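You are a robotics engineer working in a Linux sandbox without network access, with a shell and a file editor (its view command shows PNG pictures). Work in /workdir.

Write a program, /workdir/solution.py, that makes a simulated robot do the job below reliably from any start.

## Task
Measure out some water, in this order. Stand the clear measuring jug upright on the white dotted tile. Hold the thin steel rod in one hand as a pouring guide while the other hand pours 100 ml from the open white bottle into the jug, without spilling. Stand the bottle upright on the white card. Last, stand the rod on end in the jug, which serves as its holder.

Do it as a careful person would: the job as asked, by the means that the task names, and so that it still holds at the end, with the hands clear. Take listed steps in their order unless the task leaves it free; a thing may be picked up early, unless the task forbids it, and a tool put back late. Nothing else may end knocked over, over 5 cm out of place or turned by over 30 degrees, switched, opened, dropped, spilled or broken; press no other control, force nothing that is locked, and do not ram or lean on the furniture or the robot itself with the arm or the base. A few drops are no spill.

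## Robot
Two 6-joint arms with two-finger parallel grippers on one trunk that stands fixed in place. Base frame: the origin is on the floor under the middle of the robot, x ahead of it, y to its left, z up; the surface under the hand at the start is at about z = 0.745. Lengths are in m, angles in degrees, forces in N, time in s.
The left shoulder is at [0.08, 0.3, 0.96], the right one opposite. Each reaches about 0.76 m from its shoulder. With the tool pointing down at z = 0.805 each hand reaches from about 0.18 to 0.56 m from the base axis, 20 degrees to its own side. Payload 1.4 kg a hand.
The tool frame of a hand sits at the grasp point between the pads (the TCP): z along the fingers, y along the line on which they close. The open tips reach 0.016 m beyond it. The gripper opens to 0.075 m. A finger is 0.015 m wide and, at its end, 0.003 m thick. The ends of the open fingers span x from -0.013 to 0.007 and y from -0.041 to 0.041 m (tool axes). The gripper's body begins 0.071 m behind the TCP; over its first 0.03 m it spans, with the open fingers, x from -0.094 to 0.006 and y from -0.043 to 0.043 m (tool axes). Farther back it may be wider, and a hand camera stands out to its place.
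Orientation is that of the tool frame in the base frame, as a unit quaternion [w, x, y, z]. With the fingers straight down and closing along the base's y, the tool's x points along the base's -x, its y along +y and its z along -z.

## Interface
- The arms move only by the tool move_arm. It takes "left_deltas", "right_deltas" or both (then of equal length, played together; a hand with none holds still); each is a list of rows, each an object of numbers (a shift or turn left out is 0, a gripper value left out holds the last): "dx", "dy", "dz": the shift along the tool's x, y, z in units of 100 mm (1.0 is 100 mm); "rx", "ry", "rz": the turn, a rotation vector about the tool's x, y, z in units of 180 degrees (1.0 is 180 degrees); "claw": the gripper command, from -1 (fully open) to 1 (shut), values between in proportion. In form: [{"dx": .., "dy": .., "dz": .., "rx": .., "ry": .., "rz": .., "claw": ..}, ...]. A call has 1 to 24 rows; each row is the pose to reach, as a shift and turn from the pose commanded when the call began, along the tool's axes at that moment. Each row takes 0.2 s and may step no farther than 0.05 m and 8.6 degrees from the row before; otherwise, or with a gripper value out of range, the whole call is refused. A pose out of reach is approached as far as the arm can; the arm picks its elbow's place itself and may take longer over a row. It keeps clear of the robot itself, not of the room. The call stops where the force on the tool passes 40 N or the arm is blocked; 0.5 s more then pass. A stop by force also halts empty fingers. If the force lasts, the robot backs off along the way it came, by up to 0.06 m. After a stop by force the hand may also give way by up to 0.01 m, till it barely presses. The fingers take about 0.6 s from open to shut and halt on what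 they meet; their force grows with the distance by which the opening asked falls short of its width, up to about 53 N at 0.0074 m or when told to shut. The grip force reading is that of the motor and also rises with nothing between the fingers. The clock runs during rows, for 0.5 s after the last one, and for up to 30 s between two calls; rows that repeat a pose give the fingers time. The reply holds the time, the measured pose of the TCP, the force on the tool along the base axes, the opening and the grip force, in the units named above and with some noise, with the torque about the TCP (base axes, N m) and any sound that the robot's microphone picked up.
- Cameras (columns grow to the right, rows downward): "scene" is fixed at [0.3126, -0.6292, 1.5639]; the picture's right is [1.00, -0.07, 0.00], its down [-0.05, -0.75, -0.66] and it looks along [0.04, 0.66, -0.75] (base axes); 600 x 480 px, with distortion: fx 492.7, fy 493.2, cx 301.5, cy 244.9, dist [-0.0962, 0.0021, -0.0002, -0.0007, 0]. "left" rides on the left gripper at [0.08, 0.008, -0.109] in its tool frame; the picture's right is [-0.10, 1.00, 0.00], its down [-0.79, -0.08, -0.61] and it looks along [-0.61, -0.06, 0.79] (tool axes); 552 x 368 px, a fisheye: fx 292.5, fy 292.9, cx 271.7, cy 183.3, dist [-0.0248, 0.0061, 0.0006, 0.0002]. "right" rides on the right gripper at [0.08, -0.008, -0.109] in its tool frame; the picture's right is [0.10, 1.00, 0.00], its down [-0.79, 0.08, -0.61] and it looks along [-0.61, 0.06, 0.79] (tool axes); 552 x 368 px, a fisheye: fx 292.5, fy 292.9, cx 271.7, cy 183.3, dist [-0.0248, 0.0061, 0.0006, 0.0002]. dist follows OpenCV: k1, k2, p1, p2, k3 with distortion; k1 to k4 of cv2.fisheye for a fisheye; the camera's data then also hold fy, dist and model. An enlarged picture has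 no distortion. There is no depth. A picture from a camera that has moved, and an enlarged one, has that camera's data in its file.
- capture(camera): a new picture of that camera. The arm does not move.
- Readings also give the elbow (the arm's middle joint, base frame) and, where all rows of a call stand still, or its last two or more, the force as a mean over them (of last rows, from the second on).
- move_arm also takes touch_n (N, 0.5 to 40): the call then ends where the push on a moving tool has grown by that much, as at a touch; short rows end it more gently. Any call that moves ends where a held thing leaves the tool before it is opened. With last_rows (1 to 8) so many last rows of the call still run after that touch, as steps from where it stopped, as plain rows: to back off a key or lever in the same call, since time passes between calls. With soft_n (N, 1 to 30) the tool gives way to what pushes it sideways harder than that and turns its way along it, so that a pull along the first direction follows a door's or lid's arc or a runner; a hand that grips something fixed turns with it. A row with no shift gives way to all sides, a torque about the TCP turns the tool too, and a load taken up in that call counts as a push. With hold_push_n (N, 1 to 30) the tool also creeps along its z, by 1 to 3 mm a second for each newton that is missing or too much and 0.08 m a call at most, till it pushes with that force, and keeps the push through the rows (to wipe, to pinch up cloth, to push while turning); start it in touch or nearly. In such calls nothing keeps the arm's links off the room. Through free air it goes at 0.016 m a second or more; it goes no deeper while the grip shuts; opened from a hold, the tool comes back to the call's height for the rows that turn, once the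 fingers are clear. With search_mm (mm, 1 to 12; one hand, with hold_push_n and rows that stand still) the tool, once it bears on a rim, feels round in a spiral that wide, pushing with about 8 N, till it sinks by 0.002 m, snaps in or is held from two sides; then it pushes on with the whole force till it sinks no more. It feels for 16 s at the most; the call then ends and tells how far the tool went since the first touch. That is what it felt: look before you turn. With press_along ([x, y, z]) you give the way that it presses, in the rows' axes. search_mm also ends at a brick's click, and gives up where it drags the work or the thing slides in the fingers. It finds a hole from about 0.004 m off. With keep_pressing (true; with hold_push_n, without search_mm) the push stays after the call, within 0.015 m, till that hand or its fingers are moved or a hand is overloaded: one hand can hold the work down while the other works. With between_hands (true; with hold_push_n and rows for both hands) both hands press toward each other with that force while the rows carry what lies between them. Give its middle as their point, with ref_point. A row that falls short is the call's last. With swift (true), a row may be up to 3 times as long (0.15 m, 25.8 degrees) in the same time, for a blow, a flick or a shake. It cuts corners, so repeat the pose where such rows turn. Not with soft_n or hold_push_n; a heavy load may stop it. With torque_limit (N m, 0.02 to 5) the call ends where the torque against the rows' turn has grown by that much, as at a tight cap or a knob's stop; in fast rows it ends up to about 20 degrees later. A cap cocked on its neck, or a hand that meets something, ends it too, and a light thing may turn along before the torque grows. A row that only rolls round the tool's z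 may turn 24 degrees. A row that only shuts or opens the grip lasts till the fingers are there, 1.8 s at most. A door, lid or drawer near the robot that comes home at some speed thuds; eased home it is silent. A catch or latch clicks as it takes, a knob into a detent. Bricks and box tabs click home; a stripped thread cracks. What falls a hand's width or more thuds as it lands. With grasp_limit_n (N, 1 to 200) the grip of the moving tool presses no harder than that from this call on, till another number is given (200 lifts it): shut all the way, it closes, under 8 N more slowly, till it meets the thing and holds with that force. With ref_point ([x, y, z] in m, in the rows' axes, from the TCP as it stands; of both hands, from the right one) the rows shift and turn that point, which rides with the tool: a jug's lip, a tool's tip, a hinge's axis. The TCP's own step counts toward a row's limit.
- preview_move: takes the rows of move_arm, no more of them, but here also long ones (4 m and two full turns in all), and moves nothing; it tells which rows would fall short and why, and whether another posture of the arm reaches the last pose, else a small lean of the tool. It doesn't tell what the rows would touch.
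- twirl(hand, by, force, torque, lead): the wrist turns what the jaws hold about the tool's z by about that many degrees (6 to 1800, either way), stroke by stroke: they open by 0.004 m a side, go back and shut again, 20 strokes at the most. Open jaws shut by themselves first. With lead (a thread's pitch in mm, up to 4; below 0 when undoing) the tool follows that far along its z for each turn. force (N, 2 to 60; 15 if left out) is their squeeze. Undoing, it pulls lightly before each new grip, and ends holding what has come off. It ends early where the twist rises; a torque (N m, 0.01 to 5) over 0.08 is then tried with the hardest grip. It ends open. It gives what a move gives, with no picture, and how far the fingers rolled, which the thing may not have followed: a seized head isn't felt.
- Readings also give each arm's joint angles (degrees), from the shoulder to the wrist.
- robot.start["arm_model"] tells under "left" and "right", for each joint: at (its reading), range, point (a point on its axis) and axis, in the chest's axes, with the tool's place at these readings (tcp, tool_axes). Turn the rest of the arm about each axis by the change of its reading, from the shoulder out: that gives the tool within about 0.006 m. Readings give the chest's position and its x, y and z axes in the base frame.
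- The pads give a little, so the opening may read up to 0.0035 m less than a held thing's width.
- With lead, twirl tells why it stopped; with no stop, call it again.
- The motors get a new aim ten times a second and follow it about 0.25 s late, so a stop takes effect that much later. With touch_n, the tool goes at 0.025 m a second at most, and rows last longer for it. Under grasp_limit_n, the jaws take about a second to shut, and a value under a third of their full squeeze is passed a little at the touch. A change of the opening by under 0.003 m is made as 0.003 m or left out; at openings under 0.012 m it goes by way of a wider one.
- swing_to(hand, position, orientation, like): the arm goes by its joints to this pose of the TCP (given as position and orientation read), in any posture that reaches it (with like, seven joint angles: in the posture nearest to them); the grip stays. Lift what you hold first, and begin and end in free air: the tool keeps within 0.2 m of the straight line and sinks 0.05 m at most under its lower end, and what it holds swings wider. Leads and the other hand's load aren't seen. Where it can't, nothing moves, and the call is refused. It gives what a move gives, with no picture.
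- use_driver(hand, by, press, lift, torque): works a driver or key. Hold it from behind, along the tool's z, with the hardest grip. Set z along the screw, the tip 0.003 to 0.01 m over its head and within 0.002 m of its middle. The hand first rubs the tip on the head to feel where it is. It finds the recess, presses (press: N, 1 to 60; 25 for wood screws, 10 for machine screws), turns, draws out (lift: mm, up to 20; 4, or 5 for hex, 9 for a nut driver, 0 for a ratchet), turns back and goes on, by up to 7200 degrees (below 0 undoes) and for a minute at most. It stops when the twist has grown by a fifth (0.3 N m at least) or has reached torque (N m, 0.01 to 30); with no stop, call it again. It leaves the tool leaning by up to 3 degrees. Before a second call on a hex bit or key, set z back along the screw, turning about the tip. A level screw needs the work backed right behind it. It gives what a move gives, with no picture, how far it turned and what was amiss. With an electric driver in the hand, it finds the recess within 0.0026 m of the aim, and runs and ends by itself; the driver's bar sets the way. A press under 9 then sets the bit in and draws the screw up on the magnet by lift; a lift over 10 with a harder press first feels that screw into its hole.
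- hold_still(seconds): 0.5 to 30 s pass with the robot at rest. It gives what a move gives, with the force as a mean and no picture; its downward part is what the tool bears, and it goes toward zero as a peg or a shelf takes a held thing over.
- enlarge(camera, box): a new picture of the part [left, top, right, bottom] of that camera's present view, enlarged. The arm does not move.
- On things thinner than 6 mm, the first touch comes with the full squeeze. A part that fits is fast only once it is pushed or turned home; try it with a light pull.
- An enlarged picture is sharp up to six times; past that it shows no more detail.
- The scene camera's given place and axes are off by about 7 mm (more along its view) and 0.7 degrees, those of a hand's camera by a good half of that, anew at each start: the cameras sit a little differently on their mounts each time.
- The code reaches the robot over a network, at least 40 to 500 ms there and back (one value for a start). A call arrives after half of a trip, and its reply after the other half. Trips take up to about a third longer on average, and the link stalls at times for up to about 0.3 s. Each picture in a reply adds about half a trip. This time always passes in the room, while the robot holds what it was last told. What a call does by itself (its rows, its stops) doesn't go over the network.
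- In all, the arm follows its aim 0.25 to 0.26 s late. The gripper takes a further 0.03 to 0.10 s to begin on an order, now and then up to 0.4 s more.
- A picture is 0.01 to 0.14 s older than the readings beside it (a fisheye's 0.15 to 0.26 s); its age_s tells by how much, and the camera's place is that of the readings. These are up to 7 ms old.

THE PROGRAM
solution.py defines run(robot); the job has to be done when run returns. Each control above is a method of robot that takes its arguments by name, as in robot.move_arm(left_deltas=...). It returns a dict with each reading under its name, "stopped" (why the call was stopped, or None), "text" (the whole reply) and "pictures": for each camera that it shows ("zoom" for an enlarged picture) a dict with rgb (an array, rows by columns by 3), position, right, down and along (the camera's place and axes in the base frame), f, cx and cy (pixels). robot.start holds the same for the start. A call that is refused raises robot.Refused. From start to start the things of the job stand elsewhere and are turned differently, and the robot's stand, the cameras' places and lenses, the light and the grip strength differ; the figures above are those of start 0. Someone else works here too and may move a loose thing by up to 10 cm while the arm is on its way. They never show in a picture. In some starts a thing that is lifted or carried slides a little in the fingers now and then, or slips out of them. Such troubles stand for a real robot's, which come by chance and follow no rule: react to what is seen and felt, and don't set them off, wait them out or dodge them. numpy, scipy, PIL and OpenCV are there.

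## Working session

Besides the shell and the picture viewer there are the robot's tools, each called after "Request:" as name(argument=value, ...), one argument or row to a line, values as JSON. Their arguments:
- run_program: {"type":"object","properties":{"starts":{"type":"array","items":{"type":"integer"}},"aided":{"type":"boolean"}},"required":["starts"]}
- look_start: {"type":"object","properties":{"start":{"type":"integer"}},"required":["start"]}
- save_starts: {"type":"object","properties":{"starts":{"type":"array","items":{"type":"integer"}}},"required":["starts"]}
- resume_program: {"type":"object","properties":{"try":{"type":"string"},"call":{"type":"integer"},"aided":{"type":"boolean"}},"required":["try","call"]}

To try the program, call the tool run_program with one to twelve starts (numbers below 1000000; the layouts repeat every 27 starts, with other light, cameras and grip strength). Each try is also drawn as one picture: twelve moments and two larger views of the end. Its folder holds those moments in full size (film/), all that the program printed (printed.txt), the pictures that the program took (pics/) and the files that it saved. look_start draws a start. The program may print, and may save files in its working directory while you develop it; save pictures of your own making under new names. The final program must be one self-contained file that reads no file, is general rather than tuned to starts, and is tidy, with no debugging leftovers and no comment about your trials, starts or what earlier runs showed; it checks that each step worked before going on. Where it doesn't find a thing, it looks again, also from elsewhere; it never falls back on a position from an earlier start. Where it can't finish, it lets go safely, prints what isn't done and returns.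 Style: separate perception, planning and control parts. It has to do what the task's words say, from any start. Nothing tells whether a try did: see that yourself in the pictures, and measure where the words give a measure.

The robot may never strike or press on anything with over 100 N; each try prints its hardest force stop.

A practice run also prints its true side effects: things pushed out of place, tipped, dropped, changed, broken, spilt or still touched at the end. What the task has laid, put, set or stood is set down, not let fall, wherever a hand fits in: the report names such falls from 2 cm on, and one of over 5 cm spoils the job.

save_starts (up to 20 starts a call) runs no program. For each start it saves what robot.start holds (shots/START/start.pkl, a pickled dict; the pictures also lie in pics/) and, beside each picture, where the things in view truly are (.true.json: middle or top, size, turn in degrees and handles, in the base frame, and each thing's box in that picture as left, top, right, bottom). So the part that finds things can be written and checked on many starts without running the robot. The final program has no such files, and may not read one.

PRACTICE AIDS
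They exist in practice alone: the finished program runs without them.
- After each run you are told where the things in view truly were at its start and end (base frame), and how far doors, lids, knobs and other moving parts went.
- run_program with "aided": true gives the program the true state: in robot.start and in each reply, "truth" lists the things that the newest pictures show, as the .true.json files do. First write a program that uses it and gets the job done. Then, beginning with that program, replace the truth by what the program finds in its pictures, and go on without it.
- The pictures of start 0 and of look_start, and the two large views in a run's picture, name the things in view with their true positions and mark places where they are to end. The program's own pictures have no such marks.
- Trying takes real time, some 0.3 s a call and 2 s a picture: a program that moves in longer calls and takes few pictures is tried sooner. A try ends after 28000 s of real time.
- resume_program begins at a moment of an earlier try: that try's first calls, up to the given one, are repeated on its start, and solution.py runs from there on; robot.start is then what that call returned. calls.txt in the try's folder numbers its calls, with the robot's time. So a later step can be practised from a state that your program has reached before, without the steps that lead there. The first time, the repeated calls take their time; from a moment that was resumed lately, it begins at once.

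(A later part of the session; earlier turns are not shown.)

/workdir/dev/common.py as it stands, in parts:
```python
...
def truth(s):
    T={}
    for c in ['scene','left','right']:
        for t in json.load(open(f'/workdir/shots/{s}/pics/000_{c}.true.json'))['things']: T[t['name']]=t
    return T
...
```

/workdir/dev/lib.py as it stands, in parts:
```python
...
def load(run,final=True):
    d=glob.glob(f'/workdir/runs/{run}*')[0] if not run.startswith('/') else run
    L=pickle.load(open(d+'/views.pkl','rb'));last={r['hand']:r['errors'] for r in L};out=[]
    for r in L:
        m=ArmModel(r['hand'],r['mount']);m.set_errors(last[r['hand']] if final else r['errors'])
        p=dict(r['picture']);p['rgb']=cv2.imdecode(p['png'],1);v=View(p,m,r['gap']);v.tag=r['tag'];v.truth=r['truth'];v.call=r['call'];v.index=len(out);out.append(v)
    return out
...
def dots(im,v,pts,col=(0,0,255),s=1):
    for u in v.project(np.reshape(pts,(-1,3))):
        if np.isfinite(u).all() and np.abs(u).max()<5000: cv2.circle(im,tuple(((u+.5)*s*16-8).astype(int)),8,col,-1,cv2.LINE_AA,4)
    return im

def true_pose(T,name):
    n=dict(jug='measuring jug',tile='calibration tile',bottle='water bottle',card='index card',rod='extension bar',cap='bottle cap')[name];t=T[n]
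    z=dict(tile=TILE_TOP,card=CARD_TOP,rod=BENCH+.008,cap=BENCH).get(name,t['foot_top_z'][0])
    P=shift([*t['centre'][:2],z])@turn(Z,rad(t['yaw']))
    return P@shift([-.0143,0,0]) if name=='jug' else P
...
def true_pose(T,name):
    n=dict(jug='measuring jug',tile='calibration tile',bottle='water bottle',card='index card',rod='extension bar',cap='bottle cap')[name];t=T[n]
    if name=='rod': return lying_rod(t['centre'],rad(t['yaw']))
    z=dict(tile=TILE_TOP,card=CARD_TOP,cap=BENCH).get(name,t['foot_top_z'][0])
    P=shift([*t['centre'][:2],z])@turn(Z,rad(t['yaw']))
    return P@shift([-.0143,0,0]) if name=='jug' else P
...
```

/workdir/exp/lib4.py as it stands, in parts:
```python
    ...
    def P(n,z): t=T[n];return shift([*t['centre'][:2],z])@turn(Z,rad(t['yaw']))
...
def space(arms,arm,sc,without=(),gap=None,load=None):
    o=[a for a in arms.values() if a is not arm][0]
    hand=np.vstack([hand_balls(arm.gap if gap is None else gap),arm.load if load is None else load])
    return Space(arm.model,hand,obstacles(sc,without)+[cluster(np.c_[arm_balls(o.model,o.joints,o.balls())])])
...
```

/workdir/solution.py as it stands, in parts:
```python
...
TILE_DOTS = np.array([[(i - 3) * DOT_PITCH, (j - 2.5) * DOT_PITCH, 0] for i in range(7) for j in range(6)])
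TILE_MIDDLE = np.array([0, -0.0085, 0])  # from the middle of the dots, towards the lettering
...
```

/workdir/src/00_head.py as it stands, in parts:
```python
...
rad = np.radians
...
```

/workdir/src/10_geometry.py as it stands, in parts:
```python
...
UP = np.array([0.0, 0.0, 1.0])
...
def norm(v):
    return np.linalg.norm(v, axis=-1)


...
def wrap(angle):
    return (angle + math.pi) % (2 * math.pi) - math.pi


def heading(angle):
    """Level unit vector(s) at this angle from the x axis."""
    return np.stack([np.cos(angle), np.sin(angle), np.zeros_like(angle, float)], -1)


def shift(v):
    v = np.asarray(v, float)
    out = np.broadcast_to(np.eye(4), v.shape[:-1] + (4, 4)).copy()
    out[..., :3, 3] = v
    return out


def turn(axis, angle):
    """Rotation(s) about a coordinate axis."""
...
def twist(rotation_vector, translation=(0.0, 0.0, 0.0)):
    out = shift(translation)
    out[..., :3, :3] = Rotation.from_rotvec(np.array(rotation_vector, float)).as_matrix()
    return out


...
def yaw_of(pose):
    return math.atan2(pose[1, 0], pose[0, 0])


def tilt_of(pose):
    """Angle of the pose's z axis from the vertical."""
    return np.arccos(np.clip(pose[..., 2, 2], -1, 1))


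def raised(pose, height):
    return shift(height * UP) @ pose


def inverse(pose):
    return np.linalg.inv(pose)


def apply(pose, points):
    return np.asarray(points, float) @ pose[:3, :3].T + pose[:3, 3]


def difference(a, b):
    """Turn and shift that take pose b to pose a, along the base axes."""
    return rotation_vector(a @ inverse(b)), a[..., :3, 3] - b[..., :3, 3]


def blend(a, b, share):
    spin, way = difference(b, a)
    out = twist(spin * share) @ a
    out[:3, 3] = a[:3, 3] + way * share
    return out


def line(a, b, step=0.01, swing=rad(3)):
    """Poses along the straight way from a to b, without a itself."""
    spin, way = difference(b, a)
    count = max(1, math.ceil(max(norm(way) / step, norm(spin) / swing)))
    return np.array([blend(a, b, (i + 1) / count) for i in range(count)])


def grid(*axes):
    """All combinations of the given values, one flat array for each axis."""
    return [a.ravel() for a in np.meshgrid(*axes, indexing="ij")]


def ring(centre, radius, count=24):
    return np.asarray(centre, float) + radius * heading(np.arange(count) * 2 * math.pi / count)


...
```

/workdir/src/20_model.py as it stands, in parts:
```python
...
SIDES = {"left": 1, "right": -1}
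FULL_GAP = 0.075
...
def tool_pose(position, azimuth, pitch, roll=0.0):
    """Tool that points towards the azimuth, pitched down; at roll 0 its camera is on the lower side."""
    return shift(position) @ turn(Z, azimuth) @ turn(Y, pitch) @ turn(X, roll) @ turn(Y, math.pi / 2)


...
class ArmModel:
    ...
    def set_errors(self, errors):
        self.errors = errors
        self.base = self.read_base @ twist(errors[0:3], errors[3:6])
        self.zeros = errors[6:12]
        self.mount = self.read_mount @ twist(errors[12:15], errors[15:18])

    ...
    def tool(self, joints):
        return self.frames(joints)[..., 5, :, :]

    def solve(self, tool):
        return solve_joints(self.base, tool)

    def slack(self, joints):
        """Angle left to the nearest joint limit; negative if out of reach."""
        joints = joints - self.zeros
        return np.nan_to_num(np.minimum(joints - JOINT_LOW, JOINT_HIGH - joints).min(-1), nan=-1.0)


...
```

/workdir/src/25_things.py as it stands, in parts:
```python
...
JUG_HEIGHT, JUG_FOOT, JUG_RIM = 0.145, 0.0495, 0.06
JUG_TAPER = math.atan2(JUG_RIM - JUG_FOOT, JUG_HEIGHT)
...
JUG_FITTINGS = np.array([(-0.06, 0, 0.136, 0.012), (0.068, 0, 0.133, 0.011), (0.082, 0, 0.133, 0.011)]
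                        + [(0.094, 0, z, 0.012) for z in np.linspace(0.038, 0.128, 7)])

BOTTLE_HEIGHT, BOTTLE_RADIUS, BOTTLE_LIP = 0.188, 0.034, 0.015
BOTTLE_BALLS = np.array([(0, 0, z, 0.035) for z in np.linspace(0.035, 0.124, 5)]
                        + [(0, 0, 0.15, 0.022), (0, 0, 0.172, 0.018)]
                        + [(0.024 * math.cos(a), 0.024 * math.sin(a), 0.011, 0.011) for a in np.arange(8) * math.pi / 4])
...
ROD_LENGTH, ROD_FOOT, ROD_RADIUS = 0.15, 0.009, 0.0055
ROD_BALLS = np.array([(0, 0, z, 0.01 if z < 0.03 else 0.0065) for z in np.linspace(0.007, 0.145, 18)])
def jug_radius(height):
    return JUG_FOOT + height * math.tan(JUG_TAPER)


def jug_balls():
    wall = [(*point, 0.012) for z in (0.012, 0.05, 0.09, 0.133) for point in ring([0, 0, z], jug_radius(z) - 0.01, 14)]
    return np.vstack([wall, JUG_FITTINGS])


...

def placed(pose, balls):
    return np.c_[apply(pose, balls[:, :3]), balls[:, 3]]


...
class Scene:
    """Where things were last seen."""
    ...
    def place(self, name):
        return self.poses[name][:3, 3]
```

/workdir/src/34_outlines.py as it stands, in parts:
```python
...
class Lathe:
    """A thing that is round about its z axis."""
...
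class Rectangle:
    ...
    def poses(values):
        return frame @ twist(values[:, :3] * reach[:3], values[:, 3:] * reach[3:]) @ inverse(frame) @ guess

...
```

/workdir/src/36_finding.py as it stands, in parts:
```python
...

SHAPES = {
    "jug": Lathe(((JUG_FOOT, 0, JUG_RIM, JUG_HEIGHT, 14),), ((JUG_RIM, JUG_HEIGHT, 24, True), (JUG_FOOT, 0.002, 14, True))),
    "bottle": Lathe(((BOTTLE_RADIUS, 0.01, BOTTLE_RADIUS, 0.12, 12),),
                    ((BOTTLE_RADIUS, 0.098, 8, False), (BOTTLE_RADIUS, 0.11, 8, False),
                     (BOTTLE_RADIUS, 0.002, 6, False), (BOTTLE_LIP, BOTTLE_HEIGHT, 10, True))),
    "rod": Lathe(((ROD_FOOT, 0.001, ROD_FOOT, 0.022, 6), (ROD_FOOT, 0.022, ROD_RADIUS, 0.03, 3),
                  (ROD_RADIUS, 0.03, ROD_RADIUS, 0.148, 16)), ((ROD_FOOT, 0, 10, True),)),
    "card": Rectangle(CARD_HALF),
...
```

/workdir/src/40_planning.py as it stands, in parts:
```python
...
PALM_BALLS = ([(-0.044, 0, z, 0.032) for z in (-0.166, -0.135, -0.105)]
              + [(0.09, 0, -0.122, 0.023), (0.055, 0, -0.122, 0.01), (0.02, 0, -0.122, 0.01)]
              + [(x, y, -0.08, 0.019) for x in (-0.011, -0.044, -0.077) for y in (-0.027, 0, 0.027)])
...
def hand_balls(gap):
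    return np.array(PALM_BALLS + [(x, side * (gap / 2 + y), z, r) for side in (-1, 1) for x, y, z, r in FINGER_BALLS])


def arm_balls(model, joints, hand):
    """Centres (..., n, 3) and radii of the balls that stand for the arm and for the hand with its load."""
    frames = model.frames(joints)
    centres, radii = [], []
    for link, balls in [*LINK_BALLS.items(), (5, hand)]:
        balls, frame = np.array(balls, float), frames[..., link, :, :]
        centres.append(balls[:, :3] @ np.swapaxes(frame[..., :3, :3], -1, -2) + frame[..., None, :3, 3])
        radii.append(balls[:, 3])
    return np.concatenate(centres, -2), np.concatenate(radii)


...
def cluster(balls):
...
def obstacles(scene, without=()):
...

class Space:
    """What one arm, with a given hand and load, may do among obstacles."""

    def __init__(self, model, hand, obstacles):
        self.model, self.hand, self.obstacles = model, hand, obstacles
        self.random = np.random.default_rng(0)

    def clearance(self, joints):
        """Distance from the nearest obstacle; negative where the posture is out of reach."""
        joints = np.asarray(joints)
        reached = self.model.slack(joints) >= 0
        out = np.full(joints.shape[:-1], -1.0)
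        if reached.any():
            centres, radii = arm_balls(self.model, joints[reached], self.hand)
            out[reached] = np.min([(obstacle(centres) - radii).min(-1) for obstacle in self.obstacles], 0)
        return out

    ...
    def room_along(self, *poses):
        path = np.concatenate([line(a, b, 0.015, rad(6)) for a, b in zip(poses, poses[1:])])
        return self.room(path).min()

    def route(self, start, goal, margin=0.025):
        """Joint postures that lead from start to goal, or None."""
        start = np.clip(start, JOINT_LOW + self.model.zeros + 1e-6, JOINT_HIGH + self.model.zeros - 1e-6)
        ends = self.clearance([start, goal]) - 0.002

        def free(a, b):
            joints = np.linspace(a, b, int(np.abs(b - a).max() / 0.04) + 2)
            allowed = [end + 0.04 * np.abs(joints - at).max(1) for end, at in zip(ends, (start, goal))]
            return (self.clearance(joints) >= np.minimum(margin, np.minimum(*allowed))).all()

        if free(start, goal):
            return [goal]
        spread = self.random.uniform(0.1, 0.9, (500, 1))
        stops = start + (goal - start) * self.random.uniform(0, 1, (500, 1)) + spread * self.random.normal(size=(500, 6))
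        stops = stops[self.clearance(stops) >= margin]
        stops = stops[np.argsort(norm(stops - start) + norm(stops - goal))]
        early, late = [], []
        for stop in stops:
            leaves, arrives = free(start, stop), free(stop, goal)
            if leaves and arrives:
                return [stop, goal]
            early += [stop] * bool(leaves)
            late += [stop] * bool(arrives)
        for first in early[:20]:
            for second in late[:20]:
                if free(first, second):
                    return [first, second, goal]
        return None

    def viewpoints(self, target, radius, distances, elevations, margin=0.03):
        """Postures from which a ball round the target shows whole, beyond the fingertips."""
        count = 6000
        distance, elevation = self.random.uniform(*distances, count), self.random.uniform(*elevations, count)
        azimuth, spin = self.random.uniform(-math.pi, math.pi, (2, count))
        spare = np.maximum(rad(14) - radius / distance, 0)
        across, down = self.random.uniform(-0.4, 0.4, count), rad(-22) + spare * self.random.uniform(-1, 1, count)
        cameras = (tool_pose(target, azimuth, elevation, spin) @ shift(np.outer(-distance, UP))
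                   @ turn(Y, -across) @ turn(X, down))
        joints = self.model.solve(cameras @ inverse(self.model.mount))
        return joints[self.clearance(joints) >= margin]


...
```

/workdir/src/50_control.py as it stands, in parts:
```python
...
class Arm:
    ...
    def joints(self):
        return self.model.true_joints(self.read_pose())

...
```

```bash
cd /workdir && python3 - <<'E'
p='src/36_finding.py';s=open(p).read()
a,b=s.index('SHAPES = {'),s.index('    "rod": Lathe')
s=s[:a]+'''SHAPES = {
    "jug": Lathe(((JUG_FOOT, 0, JUG_RIM - 0.0005, JUG_HEIGHT, 14),),
                 ((JUG_RIM - 0.0005, JUG_HEIGHT + 0.0005, 24, True), (0.0475, 0.0045, 12, True), (0.05, 0.001, 6, False))),
    "bottle": Lathe(((BOTTLE_RADIUS, 0.01, BOTTLE_RADIUS, 0.124, 10), (0.032, 0.131, 0.018, 0.158, 4)),
                    ((BOTTLE_RADIUS, 0.003, 6, False), (BOTTLE_RADIUS, 0.103, 8, False), (BOTTLE_RADIUS, 0.113, 8, False),
                     (0.0177, 0.1705, 5, False), (0.0137, BOTTLE_HEIGHT, 10, True))),
'''+s[b:]
open(p,'w').write(s)
p='src/25_things.py';s=open(p).read()
s=s.replace("0.188, 0.034, 0.015","0.188, 0.034, 0.014")
s=s.replace('''def placed(pose, balls):''','''def stood(pose, place):
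    """Upright pose at this place, turned as the pose is."""
    return shift(place) @ turn(Z, yaw_of(pose))


def placed(pose, balls):''')
s=s.replace('''def jug_balls():
    wall = [(*point, 0.012) for z in (0.012, 0.05, 0.09, 0.133) for point in ring([0, 0, z], jug_radius(z) - 0.01, 14)]
    return np.vstack([wall, JUG_FITTINGS])
''','''JUG_BALLS = np.vstack([JUG_FITTINGS, [(*point, 0.012) for z in (0.012, 0.05, 0.09, 0.133)
                                      for point in ring([0, 0, z], jug_radius(z) - 0.01, 14)]])
BALLS = {"jug": JUG_BALLS, "bottle": BOTTLE_BALLS, "rod": ROD_BALLS}
''')
open(p,'w').write(s)

p='src/10_geometry.py';s=open(p).read()
s=s.replace('''    spin, way = difference(b, a)
    out = twist(spin * share) @ a
    out[:3, 3] = a[:3, 3] + way * share
    return out
''','''    (spin, way), share = difference(b, a), np.asarray(share)[..., None]
    out = twist(spin * share, 0 * way * share) @ a
    out[..., :3, 3] = a[..., :3, 3] + way * share
    return out
''')
s=s.replace("    return np.array([blend(a, b, (i + 1) / count) for i in range(count)])\n","""    return blend(a, b, np.arange(1, count + 1) / count)


def polyline(poses, step=0.01, swing=rad(3)):
    return np.concatenate([line(a, b, step, swing) for a, b in zip(poses, poses[1:])])
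""")
s=s.replace('''def raised(pose, height):
    return shift(height * UP) @ pose
''','''def raised(pose, height):
    return shift(height * UP) @ pose


def backed(pose, distance):
    return pose @ shift(-distance * UP)
''')
open(p,'w').write(s)

p='src/40_planning.py';s=open(p).read()
s=s.replace('''def arm_balls(model, joints, hand):
    """Centres (..., n, 3) and radii of the balls that stand for the arm and for the hand with its load."""
    frames = model.frames(joints)
''','''def arm_balls(frames, hand):
    """Centres (..., n, 3) and radii of the balls that stand for the arm and for the hand with its load."""
''')
s=s.replace('''            centres, radii = arm_balls(self.model, joints[reached], self.hand)
            out[reached] = np.min([(obstacle(centres) - radii).min(-1) for obstacle in self.obstacles], 0)
''','''            frames = self.model.frames(joints[reached])
            centres, radii = arm_balls(frames, self.hand)
            # The base joint would have to race if the wrist came close to its axis.
            off_axis = (frames[:, 4, :3, 3] - frames[:, 0, :3, 3])[:, None] @ frames[:, 0, :3, :1]
            out[reached] = np.min([off_axis.ravel() - 0.07]
                                  + [(obstacle(centres) - radii).min(-1) for obstacle in self.obstacles], 0)
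''')
s=s.replace('''        path = np.concatenate([line(a, b, 0.015, rad(6)) for a, b in zip(poses, poses[1:])])
        return self.room(path).min()
''','''        return self.room(polyline(poses, 0.015, rad(6))).min()

    def room_to_approach(self, tools, distance):
        return np.min([self.room(backed(tools, share * distance)) for share in (0, 0.5, 1)], 0)

    def with_hand(self, gap, load=np.empty((0, 4))):
        return Space(self.model, np.vstack([hand_balls(gap), load]), self.obstacles)

    def with_obstacles(self, *more):
        return Space(self.model, self.hand, [*self.obstacles, *more])

    def as_obstacle(self, joints):
        return cluster(np.c_[arm_balls(self.model.frames(joints), self.hand)])

    def level_way(self, start, goal, margin=0.012):
        """Poses of the tool that lead from start to goal, turning about the vertical only, or None."""
        margin = min(margin, self.room(np.array([start, goal])).min() - 0.002)
        if margin < -0.002:
            return None
        if self.room_along(start, goal) >= margin:
            return [goal]
        count = 1200
        spread = self.random.uniform(0.2, 1, (count, 1))
        away = spread * self.random.normal(size=(count, 3)) * [0.1, 0.1, 0.05]
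        away[:, 2] = np.abs(away[:, 2])
        stops = shift(away) @ blend(start, goal, self.random.uniform(0, 1, count))
        stops[:, :3, :3] = (turn(Z, spread[:, 0] * self.random.normal(0, 0.5, count)) @ stops)[:, :3, :3]
        stops = stops[self.room(stops) >= margin + 0.002]
        detour = sum(norm(stops[:, :3, 3] - end[:3, 3]) for end in (start, goal)) + stops[:, 2, 3]
        stops = connect(start, goal, stops[np.argsort(detour)][:250], lambda a, b: self.room_along(a, b) >= margin)
        return stops
''')
a,b=s.index("        early, late = [], []"),s.index("    def viewpoints")
s=s[:a]+"        return connect(start, goal, stops, free)\n\n"+s[b:]
s=s.replace("""        stops = connect(start, goal, stops[np.argsort(detour)][:250], lambda a, b: self.room_along(a, b) >= margin)
        return stops
""","""        return connect(start, goal, stops[np.argsort(detour)][:250], lambda a, b: self.room_along(a, b) >= margin)
""")
s=s.replace('''class Space:''','''def connect(start, goal, stops, free):
    """A way to the goal through one of the stops, or else two, along which each leg is free; or None."""
    early, late = [], []
    for stop in stops:
        leaves, arrives = free(start, stop), free(stop, goal)
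        if leaves and arrives:
            return [stop, goal]
        early += [stop] * bool(leaves)
        late += [stop] * bool(arrives)
    return next(([first, second, goal] for first in early[:20] for second in late[:20] if free(first, second)), None)


def in_sight(eyes, targets, blockers):
    """For each eye and target, whether nothing lies between them."""
    share = np.linspace(0.04, 0.9, 24)[:, None]
    points = eyes[:, None, None] * share + np.asarray(targets)[:, None] * (1 - share)
    return np.min([blocker(points).min(-1) for blocker in blockers], 0) > 0.002


class Space:''')
open(p,'w').write(s)
E
cat > src/44_moves.py <<'E'
# ======================================================================================
# Planning: the moves of the job
# ======================================================================================

CARRY = 0.028  # things are carried this far above what they stand on
OPENING = {"jug": 0.035, "bottle": FULL_GAP, "rod": 0.03}
WIDTH = {"jug": 0.006, "bottle": 2 * BOTTLE_RADIUS, "rod": 2 * ROD_RADIUS}
APPROACH = {"jug": 0.06, "bottle": 0.07, "rod": 0.06}
ROD_PINCH, PAD_DEPTH = 0.13, 0.0095  # where along the rod it is pinched, and how far beyond the TCP
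POUR_TILTS = rad([0, 25, 45, 55, 70, 85, 98])


def best_first(scores, count):
    """Indices of the best scores, as far as they are positive."""
    order = np.argsort(-scores.ravel())[:count]
    return [np.unravel_index(k, scores.shape) for k in order if scores.flat[k] > 0]


def liking(room, wish, ample=0.025):
    """Score that is positive where there is any room, and weighs more room against other wishes."""
    return np.where(room > 0.002, 1 + np.minimum(room, ample) / ample + 0.1 * wish, 0)


def loaded(space, name, in_hand):
    return space.with_hand(WIDTH[name], placed(in_hand, BALLS[name]))


def plan_jug_grasp(space, jug, target):
    """Score and pose (in the jug's frame) of the best pinch on the rim that can take the jug to the target."""
    angle, side, pitch = grid(rad(np.r_[-135:-44:15, 45:136:15]), (-1, 1), rad([30, 45, 60, 75, 90]))
    height = JUG_HEIGHT - 0.015
    grasps = (turn(Z, angle) @ shift([jug_radius(height), 0, height]) @ turn(Y, JUG_TAPER)
              @ tool_pose([0, 0, 0], side * math.pi / 2, pitch))
    room = space.with_hand(OPENING["jug"]).room_to_approach(jug @ grasps, APPROACH["jug"])
    found = []
    for index in best_first(liking(room, pitch - np.abs(np.cos(angle))), 30):
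        plan = plan_set_down(space, "jug", inverse(grasps[index]), raised(jug, CARRY) @ grasps[index], target, False)
        if plan:
            found.append((plan[0] + liking(room[index], pitch[index] - abs(math.cos(angle[index]))), grasps[index]))
    for score, grasp in sorted(found, key=lambda entry: -entry[0])[:6]:
        if plan_set_down(space, "jug", inverse(grasp), raised(jug, CARRY) @ grasp, target):
            return score, grasp
    return None


def plan_set_down(space, name, in_hand, start, target, with_way=True):
    """Score, final pose of the tool and the way to above it, for standing a held thing on the target."""
    yaws = rad(np.arange(-180, 180, 7.5))
    tools = shift(target) @ turn(Z, yaws) @ inverse(in_hand)
    carrying = loaded(space, name, in_hand)
    room = np.minimum(space.with_hand(OPENING[name]).room_to_approach(tools, APPROACH[name]),
                      carrying.room(raised(tools, CARRY)))
    # The jug's handle is to point away from where the bottle will pour.
    wish = np.minimum(3 * np.cos(yaws - rad(90)), 0.5) if name == "jug" else 0
    scores = liking(room, wish - norm(difference(tools, start)[0]), 0.02)
    for index in best_first(scores, 8)[::2]:
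        way = carrying.level_way(start, raised(tools[index], CARRY)) if with_way else []
        if way is not None:
            return scores[index], tools[index], way
    return None


def rod_pinch(rod, pitch, roll):
    """Tool that pinches the rod, pitched towards its foot, with the fingers closing level."""
    azimuth = np.arctan2(-rod[..., 1, 2], -rod[..., 0, 2])
    return backed(tool_pose(rod[..., :3, 3] + ROD_PINCH * rod[..., :3, 2], azimuth, pitch, roll), PAD_DEPTH)


def plan_rod_raising(space, rod, slant):
    """Poses of the tool that pinch the lying rod and swing it into line with the fingers.

    The foot stays on the bench while the loosely held end is lifted and the hand turns about it.
    The rod ends slanting by this angle towards the hand's camera.
    """
    foot, yaw, top = apply(rod, [ROD_FOOT, 0, 0]), math.atan2(rod[1, 2], rod[0, 2]), rad(42)
    plans = []
    for first, roll, swing in zip(*grid(rad([90, 78, 102, 66]), (0, math.pi), rad(np.arange(-150, 151, 15)))):
        last = top - slant * math.cos(roll)
        rises, swings, pitches = (np.interp(np.linspace(0, 3, 37), range(4), keys) for keys in
                                  ((-0.028, top, top, top), (0, 0, swing, swing), (first, first, max(first - 0.3, last), last)))
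        rods = shift(foot) @ turn(Z, yaw + swings) @ turn(Y, math.pi / 2 - rises) @ shift([-ROD_FOOT, 0, 0])
        tools = rod_pinch(rods, pitches, roll)
        # The fingertips are meant to go down to the bench.
        room = min(space.with_hand(WIDTH["rod"]).room(tools[3:]).min(),
                   space.with_hand(OPENING["rod"]).room_to_approach(raised(tools[0], 0.015), APPROACH["rod"]),
                   0.2 * space.model.slack(space.model.solve(tools[0])),
                   space.with_hand(WIDTH["rod"]).room(raised(tools[-1], CARRY)))
        plans.append((liking(room, -abs(swing) - 8 * abs(first - math.pi / 2), 0.012), tools))
    score, tools = max(plans, key=lambda plan: plan[0])
    return tools if score > 0 else None


@dataclass
class Pour:
    """How the bottle is tipped over the jug."""
    lip: np.ndarray  # where its lip is while water may flow
    bearing: float  # the way in which its mouth points

    def bottle(self, tilt):
        """The bottle's pose at this tilt; upright, it stands off beside the jug."""
        back = np.interp(tilt, rad([0, 25, 45, 55]), [0.085, 0.05, 0.012, 0])
        up = np.interp(tilt, rad([0, 25, 45, 55]), [0.002, 0.016, 0.012, 0])
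        return (shift(self.lip) @ turn(Z, self.bearing) @ shift(np.stack([-back, 0 * back, up], -1)) @ turn(Y, tilt)
                @ shift([-BOTTLE_LIP, 0, -BOTTLE_HEIGHT]))


def pours(space, jug, in_hand):
    """Ways of pouring, best first: score, the pour, and the bottle's pose in the hand turned about its axis to suit."""
    carrying, found = loaded(space, "bottle", in_hand), []
    across = math.atan2(*inverse(in_hand)[1::-1, 2])
    spins = rad(np.arange(-90, 91, 7.5))
    turned = in_hand @ turn(Z, across - spins + math.pi / 2)
    for bearing, back in zip(*grid(rad(np.arange(40, 171, 10)), (0.004, 0.018))):
        pour = Pour(jug[:3, 3] + (JUG_HEIGHT + 0.072 - 0.7 * back) * UP - back * heading(bearing), bearing)
        room = carrying.room(pour.bottle(POUR_TILTS)[:, None] @ inverse(turned))
        scores = liking(room.min(0), -np.abs(spins - rad(20)), 0.012)
        found += [(scores[index], pour, turned[index]) for index in best_first(scores, 2)]
    return sorted(found, key=lambda entry: -entry[0])


def dots_in_sight(model, tools, dots, blockers):
    """How many of the tile's dots the hand's camera sees from these poses of the tool."""
    cameras = tools @ model.mount
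    local = (dots - cameras[:, None, :3, 3]) @ cameras[:, :3, :3]
    in_picture = (np.abs(np.arctan2(local[..., :2], local[..., 2:])) < rad([46, 32])).all(-1)
    return (in_picture & in_sight(cameras[:, :3, 3], dots, blockers)).sum(-1)


def guide_pose(pour, slant, veer, spin):
    """The rod just before the lip, slanting so that its foot is under the bottle's neck."""
    frame = shift(pour.lip + (ROD_RADIUS + 0.003) / np.cos(slant)[..., None] * heading(pour.bearing))
    return frame @ turn(Z, pour.bearing + veer) @ turn(Y, slant) @ turn(Z, spin) @ shift([0, 0, -0.094])


def plan_guide(space, pouring, pour, bottle_in_hand, rod_in_hand, dots):
    """Score and pose of the hand that holds the rod to the bottle's lip and sees the dots under the jug."""
    slant, veer, spin = grid(rad([4, 12, 20, 28]), rad([-40, -20, 0, 20, 40]), rad(np.arange(0, 360, 12)))
    rods = guide_pose(pour, slant, veer, spin)
    tools = rods @ inverse(rod_in_hand)
    bottles = pour.bottle(POUR_TILTS)
    others = [pouring.as_obstacle(joints) for joints in pouring.model.solve(bottles @ inverse(bottle_in_hand))]
    room = loaded(space, "rod", rod_in_hand).room(tools)
    good = np.flatnonzero(room > 0.002)
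    if len(good):
        room[good] = np.minimum(room[good], space.with_hand(WIDTH["rod"]).with_obstacles(*others).room(tools[good]))
    found = []
    for index in best_first(liking(room, -2 * slant - np.abs(veer), 0.012), 60):
        blockers = [others[3], others[-1], cluster(placed(rods[index], ROD_BALLS)),
                    cluster(placed(tools[index], hand_balls(WIDTH["rod"])[len(PALM_BALLS):]))]
        seen = dots_in_sight(space.model, tools[index][None], dots, blockers)[0]
        if seen >= 14:
            found.append((liking(room[index], seen / 5 - 2 * slant[index] - abs(veer[index]), 0.012), tools[index], seen, slant[index], veer[index], room[index]))
    return max(found, key=lambda entry: entry[0], default=None)
E
cat > dev/plan3.py <<'E'
from lib import *
from common import truth
import time
def scene_of(s):
    T=truth(s);sc=Scene(T['bottle cap']['centre'][0]-.34);sc.poses={n:true_pose(T,n) for n in ('jug','tile','bottle','card','rod','cap')};return sc
_v=load('007')
M={h:[x.model for x in _v if x.model.name==h][0] for h in SIDES}
for m in M.values(): m.set_errors(np.zeros(18))
def park(h): return tool_pose([.27,.33*SIDES[h],1.0],-rad(20)*SIDES[h],rad(78))
def sp(h,sc,without=(),other=True):
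    o='left' if h=='right' else 'right'
    return Space(M[h],hand_balls(.075),obstacles(sc,without)+[Space(M[o],hand_balls(.075),[]).as_obstacle(M[o].solve(park(o)))]*other)
if __name__=='__main__':
  for s in range(27):
    sc=scene_of(s);t=time.time()
    J={h:plan_jug_grasp(sp(h,sc,['jug']),sc['jug'],sc.place('tile')) for h in SIDES};out=[f"{h[0]}{J[h][0] if J[h] else 0:.1f}" for h in SIDES]
    h=max(J,key=lambda h:J[h][0] if J[h] else 0);g=J[h][1];_,tool,way=plan_set_down(sp(h,sc,['jug']),'jug',inverse(g),raised(sc['jug'],CARRY)@g,sc.place('tile'))
    sc.poses['jug']=tool@inverse(g);out+=[f"yaw{np.degrees(yaw_of(sc['jug'])):4.0f} n{len(way)} {time.time()-t:.1f}s"];t=time.time()
    R=plan_rod_raising(sp('left',sc,['rod']),sc['rod'],0.)
    out+=['rod',None if R is None else f"p{180-np.degrees(tilt_of(R[0])):.0f} sw{np.degrees(wrap(math.atan2(R[-1][1,1],R[-1][0,1])-math.atan2(R[0][1,1],R[0][0,1]))):4.0f}",f'{time.time()-t:.1f}s'];t=time.time()
    del sc.poses['rod']
    b=inverse(tool_pose([0,0,.08],0,rad(25)));S=sp('right',sc,['bottle'],False);P=pours(S,sc['jug'],b);out+=[len(P),f'{time.time()-t:.1f}s'];t=time.time()
    rod=shift([0,0,PAD_DEPTH+ROD_PINCH])@turn(Y,math.pi);dots=apply(sc['tile']@shift(-TILE_MIDDLE),TILE_DOTS);dots=dots[norm(dots-sc.place('jug'))<.04]
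    F=[]
    for score,pour,bh in P[:12]:
        G=plan_guide(sp('left',sc,['bottle'],False),loaded(S,'bottle',bh),pour,bh,rod,dots)
        if G: F.append((score+G[0],score,pour,G))
    if F:
        _,score,pour,G=max(F,key=lambda f:f[0]);out+=[f'{len(F)} pour {score:.2f} b{np.degrees(pour.bearing):.0f} back{norm((pour.lip-sc.place("jug"))[:2]):.3f} seen {G[2]}/{len(dots)} slant {np.degrees(G[3]):.0f} veer {np.degrees(G[4]):.0f} room {G[5]:.3f}']
    print(s,*out,f'{time.time()-t:.1f}s',flush=True)
E
cd dev && python3 plan3.py
```

```text
0 l4.0 r3.7 yaw 158 n1 7.1s rod p0 sw   0 0.5s 24 0.1s 1 pour 1.27 b130 back0.004 seen 32/32 slant 28 veer -20 room 0.004 0.4s
1 l4.1 r3.9 yaw 150 n1 0.4s rod None 0.4s 20 0.1s 2 pour 1.27 b130 back0.004 seen 32/32 slant 28 veer -20 room 0.004 0.5s
2 l3.9 r0.0 yaw 172 n1 0.1s rod p0 sw   0 0.6s 33 0.1s 0.2s
3 l4.1 r4.0 yaw 120 n1 0.6s rod p0 sw -45 0.5s 14 0.1s 5 pour 1.27 b160 back0.004 seen 30/32 slant 28 veer -20 room 0.005 0.5s
4 l3.9 r4.0 yaw 150 n1 0.4s rod None 0.5s 16 0.1s 3 pour 1.27 b100 back0.004 seen 18/32 slant 28 veer -20 room 0.011 0.6s
5 l4.0 r4.0 yaw  30 n1 0.2s rod p12 sw  90 0.4s 30 0.1s 0.4s
6 l4.0 r4.0 yaw 172 n1 0.2s rod p0 sw   0 0.6s 33 0.1s 0.1s
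7 l4.0 r4.1 yaw 142 n1 0.2s rod p0 sw 135 0.5s 23 0.1s 0.1s
8 l4.1 r0.0 yaw 165 n1 0.1s rod p0 sw   0 0.5s 32 0.1s 0.0s
9 l3.9 r3.9 yaw 172 n1 0.1s rod p0 sw -15 0.7s 33 0.1s 0.4sTraceback (most recent call last):
  File "/workdir/dev/plan3.py", line 17, in <module>
    h=max(J,key=lambda h:J[h][0] if J[h] else 0);g=J[h][1];_,tool,way=plan_set_down(sp(h,sc,['jug']),'jug',inverse(g),raised(sc['jug'],CARRY)@g,sc.place('tile'))
                                                   ~~~~^^^
TypeError: 'NoneType' object is not subscriptable
```

```bash
cd /workdir && python3 - <<'E'
p='src/44_moves.py';s=open(p).read()
s=s.replace('''        back = np.interp(tilt, rad([0, 25, 45, 55]), [0.085, 0.05, 0.012, 0])
        up = np.interp(tilt, rad([0, 25, 45, 55]), [0.002, 0.016, 0.012, 0])
        return (shift(self.lip) @ turn(Z, self.bearing) @ shift(np.stack([-back, 0 * back, up], -1)) @ turn(Y, tilt)
                @ shift([-BOTTLE_LIP, 0, -BOTTLE_HEIGHT]))
''','''        rise = np.interp(tilt, rad([0, 40, 68]), [0.01, 0.025, 0])
        clear = (self.height + rise) * np.sin(tilt) - (BOTTLE_RADIUS - BOTTLE_LIP + 0.012)
        back = np.maximum(JUG_RIM - clear / np.maximum(np.cos(tilt), 1e-3), self.back)
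        return (shift(self.mouth) @ turn(Z, self.bearing) @ shift(np.stack([-back, 0 * back, self.height + rise], -1))
                @ turn(Y, tilt) @ shift([-BOTTLE_LIP, 0, -BOTTLE_HEIGHT]))

    @property
    def height(self):
        return (BOTTLE_RADIUS - BOTTLE_LIP + 0.012 + (JUG_RIM - self.back) * math.cos(rad(68))) / math.sin(rad(68))

    @property
    def lip(self):
        return self.mouth + self.height * UP - self.back * heading(self.bearing)
''')
s=s.replace('''    lip: np.ndarray  # where its lip is while water may flow
    bearing: float  # the way in which its mouth points
''','''    mouth: np.ndarray  # the middle of the jug's mouth
    bearing: float  # the way in which the bottle points
    back: float  # how far its lip stays short of the middle
''')
s=s.replace('''(0.004, 0.018))):
        pour = Pour(jug[:3, 3] + (JUG_HEIGHT + 0.072 - 0.7 * back) * UP - back * heading(bearing), bearing)
''','''(-0.012, 0.003, 0.018))):
        pour = Pour(jug[:3, 3] + JUG_HEIGHT * UP, bearing, back)
''')
s=s.replace("POUR_TILTS = rad([0, 25, 45, 55, 70, 85, 98])","POUR_TILTS = rad([0, 25, 45, 68, 83, 98])")
s=s.replace("rad([4, 12, 20, 28]), rad([-40, -20, 0, 20, 40])","rad([4, 12, 20, 28, 35]), rad([-45, -30, -15, 0, 15, 30, 45])")
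open(p,'w').write(s)
E
cat > dev/plan4.py <<'E'
from plan3 import *
for s in range(27):
    sc=scene_of(s);t=time.time();sc.poses['jug']=shift(sc.place('tile'))@turn(Z,rad(100));del sc.poses['rod']
    b=inverse(tool_pose([0,0,.08],0,rad(25)));S=sp('right',sc,['bottle'],False);P=pours(S,sc['jug'],b)
    d=sc.place('tile')[:2]-[.06,.3];out=[f'd{norm(d):.3f} az{np.degrees(math.atan2(d[1],d[0])):.0f} e{sc.bench_edge:.2f}',len(P)]
    dots=apply(sc['tile']@shift(-TILE_MIDDLE),TILE_DOTS);dots=dots[norm(dots-sc.place('jug'))<.04]
    for al in (-25,0,25):
        rod=shift([0,0,PAD_DEPTH])@turn(Y,rad(al))@shift([0,0,ROD_PINCH])@turn(Y,math.pi);F=[]
        for score,pour,bh in P[::2]:
            G=plan_guide(sp('left',sc,['bottle'],False),loaded(S,'bottle',bh),pour,bh,rod,dots)
            if G: F.append((score+G[0],score,pour,G))
        if F:
            _,score,pour,G=max(F,key=lambda f:f[0]);out+=[f'| {len(F):2d} p{score:.1f} b{np.degrees(pour.bearing):3.0f} {pour.back*1e3:3.0f} seen{G[2]} s{np.degrees(G[3]):2.0f} v{np.degrees(G[4]):3.0f} r{G[5]*1e3:2.0f}']
        else: out+=['|'+' '*38]
    print(f'{s:2d}',*out,f'{time.time()-t:.1f}s',flush=True)
E
cd dev && python3 plan4.py
```

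```text
 0 d0.448 az-55 e0.24 37 | 14 p1.9 b140 -12 seen32 s35 v  0 r11 | 12 p1.9 b140 -12 seen32 s35 v-15 r 8 |  8 p1.4 b170 -12 seen29 s35 v-15 r13 5.8s
 1 d0.409 az-47 e0.29 38 | 15 p1.9 b140 -12 seen32 s35 v  0 r11 | 13 p1.8 b160 -12 seen32 s35 v  0 r 9 |  6 p1.4 b170 -12 seen24 s35 v-15 r13 7.4s
 2 d0.506 az-45 e0.34 39 | 15 p1.9 b130 -12 seen32 s35 v  0 r12 | 10 p1.9 b130 -12 seen32 s35 v-15 r 9 |  6 p1.9 b130 -12 seen30 s35 v-45 r 4 4.4s
 3 d0.429 az-63 e0.19 36 | 15 p1.9 b130 -12 seen32 s35 v-15 r 9 | 13 p1.9 b150 -12 seen31 s35 v  0 r 9 |  9 p1.5 b160 -12 seen29 s35 v-15 r 9 6.2s
 4 d0.392 az-54 e0.24 38 | 15 p1.9 b150 -12 seen32 s35 v-15 r11 | 15 p1.7 b160 -12 seen30 s35 v-15 r12 |  8 p1.4 b170 -12 seen28 s35 v-15 r13 7.8s
 5 d0.443 az-52 e0.24 37 | 12 p1.9 b140 -12 seen32 s35 v  0 r11 | 11 p1.9 b140 -12 seen32 s35 v-15 r10 |  7 p1.4 b160 -12 seen20 s35 v-15 r12 5.3s
 6 d0.532 az-43 e0.29 43 | 13 p1.9 b130 -12 seen32 s35 v 15 r10 | 11 p1.7 b140 -12 seen32 s35 v-15 r11 |  3 p1.9 b130 -12 seen19 s35 v-30 r 5 3.1s
 7 d0.507 az-51 e0.24 37 | 11 p1.9 b130 -12 seen32 s35 v  0 r12 | 11 p1.9 b130 -12 seen32 s35 v-15 r 9 |  5 p1.9 b130 -12 seen26 s35 v-45 r 4 3.8s
 8 d0.570 az-44 e0.39 40 | 13 p1.9 b130 -12 seen32 s35 v  0 r12 | 10 p1.9 b130 -12 seen32 s35 v-15 r 9 |  5 p1.9 b130 -12 seen19 s35 v-45 r 5 3.0s
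 9 d0.443 az-47 e0.29 42 | 18 p1.9 b130 -12 seen32 s35 v  0 r12 | 13 p1.9 b130 -12 seen32 s35 v-15 r 8 |  9 p1.4 b170 -12 seen29 s35 v-15 r13 6.6s
10 d0.439 az-41 e0.29 41 | 17 p1.9 b140 -12 seen32 s35 v  0 r12 | 13 p1.7 b150 -12 seen32 s35 v-15 r13 |  8 p1.4 b170 -12 seen21 s35 v-15 r12 6.5s
11 d0.529 az-47 e0.34 43 | 15 p1.9 b140 -12 seen32 s35 v  0 r11 | 10 p1.9 b140 -12 seen32 s35 v-15 r10 |  5 p1.4 b160 -12 seen20 s35 v-15 r12 4.1s
12 d0.438 az-43 e0.24 41 | 16 p1.9 b150 -12 seen32 s35 v-15 r12 | 13 p1.9 b150 -12 seen32 s35 v-15 r10 |  6 p1.6 b160   3 seen26 s35 v  0 r 6 5.7s
13 d0.506 az-49 e0.24 41 |  8 p1.9 b130 -12 seen32 s35 v 15 r10 |  7 p1.9 b130 -12 seen32 s35 v  0 r 7 |  4 p1.4 b160 -12 seen17 s35 v-15 r12 3.0s
14 d0.329 az-35 e0.24 38 | 14 p1.9 b140 -12 seen32 s35 v  0 r12 | 11 p1.7 b150 -12 seen32 s35 v-15 r12 |  7 p1.5 b170 -12 seen21 s35 v-15 r10 7.2s
15 d0.384 az-44 e0.19 40 | 13 p1.5 b140 -12 seen32 s35 v  0 r15 | 10 p1.5 b160 -12 seen32 s35 v-15 r12 |  5 p1.6 b160   3 seen25 s35 v  0 r 6 5.3s
16 d0.463 az-59 e0.19 32 | 11 p1.9 b130 -12 seen32 s35 v  0 r11 | 10 p1.9 b130 -12 seen32 s35 v-15 r 8 |  7 p1.5 b150 -12 seen19 s35 v-15 r10 4.3s
17 d0.556 az-50 e0.29 39 | 13 p1.9 b130 -12 seen32 s35 v  0 r12 | 13 p1.9 b130 -12 seen32 s35 v-15 r 9 |  7 p1.9 b130   3 seen31 s35 v-45 r 3 3.1s
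18 d0.478 az-36 e0.29 40 |  9 p1.5 b160 -12 seen32 s35 v  0 r13 |  7 p1.5 b140 -12 seen32 s35 v  0 r13 |  1 p1.5 b140 -12 seen19 s35 v-30 r 7 3.3s
19 d0.380 az-43 e0.24 40 | 16 p1.9 b130 -12 seen32 s35 v  0 r12 | 12 p1.7 b160 -12 seen32 s35 v-15 r12 |  7 p1.5 b170 -12 seen25 s35 v-15 r 9 5.9s
20 d0.379 az-41 e0.19 40 | 14 p1.5 b140 -12 seen32 s35 v  0 r15 |  8 p1.5 b160 -12 seen32 s35 v-15 r13 |  3 p1.4 b170 -12 seen19 s35 v-15 r12 4.3s
21 d0.601 az-46 e0.29 42 |  4 p1.9 b130   3 seen32 s35 v 30 r 5 |  4 p1.9 b130   3 seen32 s35 v  0 r 4 |  1 p1.2 b140   3 seen20 s35 v 15 r 6 0.8s
22 d0.381 az-31 e0.24 36 | 14 p1.6 b130 -12 seen32 s35 v  0 r12 | 10 p1.5 b140 -12 seen32 s35 v  0 r11 |  3 p1.2 b170   3 seen31 s35 v  0 r 6 4.1s
23 d0.417 az-53 e0.24 37 | 16 p1.9 b150 -12 seen32 s35 v-15 r11 | 14 p1.9 b150 -12 seen32 s35 v  0 r 9 |  6 p1.9 b150 -12 seen23 s35 v-45 r 5 5.8s
24 d0.440 az-37 e0.29 39 | 16 p1.7 b160 -12 seen32 s35 v-15 r12 | 12 p1.7 b160 -12 seen32 s35 v-15 r12 |  4 p1.9 b130   3 seen23 s35 v-45 r 3 5.1s
25 d0.376 az-46 e0.19 40 | 16 p1.8 b140   3 seen32 s28 v  0 r10 | 14 p1.5 b150 -12 seen32 s35 v-15 r13 |  8 p1.5 b170 -12 seen28 s35 v-15 r 9 5.7s
26 d0.531 az-51 e0.29 41 | 14 p1.9 b130 -12 seen32 s35 v  0 r12 | 14 p1.9 b130 -12 seen32 s35 v-15 r 9 |  8 p1.4 b160 -12 seen17 s35 v-15 r12 3.9s
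```

```bash
cd /workdir/dev && cat > p5.py <<'E'
from plan3 import *
for s in (1,4,10):
    sc=scene_of(s);print(s,sc.bench_edge,{n:(p[:2,3].round(3).tolist(),round(np.degrees(yaw_of(p) if n!='rod' else math.atan2(p[1,2],p[0,2])))) for n,p in sc.poses.items()})
    S=sp('left',sc,['rod'])
    for first in (90,78,102,66):
        for roll in (0,math.pi):
            t=rod_pinch(sc['rod'],rad(first),roll);q=S.model.solve(t);print('  ',first,round(roll),np.degrees(q).round(),S.model.slack(q).round(2),S.with_hand(.03).room_to_approach(raised(t,.015),.06).round(3))
sc=scene_of(10)
for h in SIDES:
    angle, side, pitch = grid(rad(np.r_[-135:-44:15, 45:136:15]), (-1, 1), rad([30, 45, 60, 75, 90]));height = JUG_HEIGHT - 0.015
    G = (turn(Z, angle) @ shift([jug_radius(height), 0, height]) @ turn(Y, JUG_TAPER) @ tool_pose([0, 0, 0], side * math.pi / 2, pitch))
    S=sp(h,sc,['jug']);r=S.with_hand(.035).room_to_approach(sc['jug']@G,.06);print(h,(r>.002).sum(),r.max(),[loaded(S,'jug',inverse(g)).room(raised(sc['jug'],CARRY)@g).round(3) for g in G[r>.002]][:8])
E
python3 p5.py
```

```text
1 0.29 {'jug': ([0.586, 0.128], 175), 'tile': ([0.337, -0.001], -1), 'bottle': ([0.406, -0.137], 104), 'card': ([0.587, -0.107], -23), 'rod': ([0.329, 0.205], -64), 'cap': ([0.63, 0.32], 0)}
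   90 0 [ -29.   35.  113.   32.    0. -145.] -0.51 -1.0
   90 3 [-36.  48.  89.  43.   0.  28.] 0.73 0.012
   78 0 [ -32.   42.   99.   49.    6. -149.] -0.58 -1.0
   78 3 [-38.  59.  71.  61.   5.  25.] 0.42 0.012
   102 0 [ -26.   31.  125.   15.   -7. -142.] -0.46 -1.0
   102 3 [-33.  39. 104.  26.  -6.  30.] 1.02 0.012
   66 0 [ -35.   51.   83.   67.   11. -153.] -0.65 -1.0
   66 3 [-40.  74.  46.  82.  10.  22.] 0.05 -1.0
4 0.23999999999999994 {'jug': ([0.484, -0.051], -108), 'tile': ([0.293, -0.015], 148), 'bottle': ([0.278, -0.231], -140), 'card': ([0.573, -0.24], -7), 'rod': ([0.36, 0.263], -70), 'cap': ([0.58, 0.27], 0)}
   90 0 [ -20.   35.  114.   32.    0. -130.] -0.24 -1.0
   90 3 [-29.  45.  94.  41.   0.  41.] 0.77 0.013
   78 0 [ -24.   40.  103.   46.    9. -135.] -0.33 -1.0
   78 3 [-32.  54.  80.  55.   7.  37.] 0.52 -0.003
   102 0 [ -15.   32.  123.   18.  -10. -125.] -0.16 -1.0
   102 3 [-25.  38. 107.  27.  -8.  44.] 1.01 0.013
   66 0 [ -28.   48.   90.   61.   16. -140.] -0.43 -1.0
   66 3 [-35.  66.  63.  72.  14.  33.] 0.23 -1.0
10 0.29 {'jug': ([0.626, 0.186], 10), 'tile': ([0.393, 0.014], 84), 'bottle': ([0.37, -0.176], 40), 'card': ([0.595, -0.074], -6), 'rod': ([0.339, 0.222], -24), 'cap': ([0.63, 0.37], 0)}
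   90 0 [ -17.   39.  106.   35.    0. -173.] -1.0 -1.0
   90 3 [-19.  55.  75.  50.   0.   5.] 0.61 -0.001
   78 0 [ -18.   47.   89.   56.    1. -174.] -1.02 -1.0
   78 3 [-19.  70.  48.  74.   1.   5.] 0.2 -1.0
   102 0 [ -17.   33.  121.   14.   -1. -173.] -0.99 -1.0
   102 3 [-18.  44.  95.  29.  -1.   6.] 0.98 0.013
   66 0 [ -19.   59.   67.   77.    2. -175.] -1.03 -1.0
   66 3 [-19.  nan  nan  nan   2.   4.] -1.0 -1.0
left 12 0.037752334544604506 [np.float64(-0.0), np.float64(-0.0), np.float64(-0.0), np.float64(-0.0), np.float64(-0.0), np.float64(-0.0), np.float64(-0.0), np.float64(-0.0)]
right 0 -1.0 []
```

```bash
cd /workdir/dev && cat > p6.py <<'E'
from plan3 import *
for s in (1,4):
    sc=scene_of(s);S=sp('left',sc,['rod']).with_hand(.011);rod=sc['rod'];foot, yaw, top = apply(rod, [ROD_FOOT, 0, 0]), math.atan2(rod[1, 2], rod[0, 2]), rad(42)
    for swing in range(-150,151,30):
        r=shift(foot) @ turn(Z, yaw + rad(swing)) @ turn(Y, math.pi / 2 - top) @ shift([-ROD_FOOT, 0, 0]);o=[]
        for p in (90,42):
            t=rod_pinch(r,rad(p),math.pi);q=S.model.solve(t);o+=[np.degrees(q).round(),S.room(t).round(3)]
        print(s,swing,*o)
E
python3 p6.py
```

```text
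1 -150 [  -7.  -18.  151.   47.   -0. -153.] -1.0 [  37.  -28.  184.    4.  -45. -117.] -1.0
1 -120 [-32. -18. 151.  47.   0. 152.] -1.0 [-76. -25. 183.   3.  45. 116.] -1.0
1 -90 [-46.  -4. 140.  44.   0. 108.] 0.028 [-78.  17. 146.  32.  46.  70.] -0.042
1 -60 [-47.  10. 125.  45.   0.  77.] 0.044 [-67.  39. 109.  63.  39.  46.] -0.004
1 -30 [-41.  23. 108.  49.   0.  53.] 0.083 [-54.  60.  70.  90.  29.  29.] -1.0
1 0 [-33.  32.  94.  54.   0.  31.] 0.073 [-40.  nan  nan  nan  17.  16.] -1.0
1 30 [-24.  37.  86.  57.   0.  10.] 0.007 [-26.  nan  nan  nan   6.   5.] -1.0
1 60 [-14.  37.  86.  57.  -0. -10.] 0.02 [-12.  nan  nan  nan  -6.  -5.] -1.0
1 90 [ -5.  32.  95.  54.  -0. -31.] 0.033 [  2.  nan  nan  nan -18. -17.] -1.0
1 120 [  3.  22. 109.  49.  -0. -53.] 0.066 [ 15.  59.  71.  90. -29. -30.] -1.0
1 150 [  8.  10. 125.  45.  -0. -78.] 0.087 [ 29.  39. 110.  62. -39. -46.] 0.062
4 -150 [  14.   -7.  142.   44.   -0. -126.] -1.0 [ 49.   6. 160.  12. -48. -91.] -0.011
4 -120 [  -4.  -16.  149.   46.   -0. -174.] -1.0 [   8. -112.  189.   57.  -13. -168.] -1.0
4 -90 [-25.  -9. 145.  45.   0. 135.] -1.0 [-62.  -1. 169.   4.  47. 102.] -0.037
4 -60 [-33.   5. 131.  44.   0.  97.] 0.058 [-59.  27. 130.  43.  45.  63.] 0.011
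4 -30 [-31.  18. 114.  47.   0.  69.] 0.081 [-48.  49.  91.  75.  36.  41.] 0.035
4 0 [-25.  30.  97.  53.   0.  45.] 0.029 [-35.  75.  40. 107.  25.  25.] -1.0
4 30 [-17.  38.  84.  58.   0.  23.] -0.002 [-22.  nan  nan  nan  13.  12.] -1.0
4 60 [-8. 41. 78. 60.  0.  2.] -0.007 [-8. nan nan nan  1.  1.] -1.0
4 90 [  1.  39.  82.  59.  -0. -19.] -0.009 [  5.  nan  nan  nan -11. -10.] -1.0
4 120 [ 10.  32.  94.  54.  -0. -40.] 0.008 [ 19.  nan  nan  nan -23. -22.] -1.0
4 150 [ 17.  21. 111.  48.  -0. -63.] 0.043 [ 31.  54.  82.  81. -34. -37.] 0.015
```

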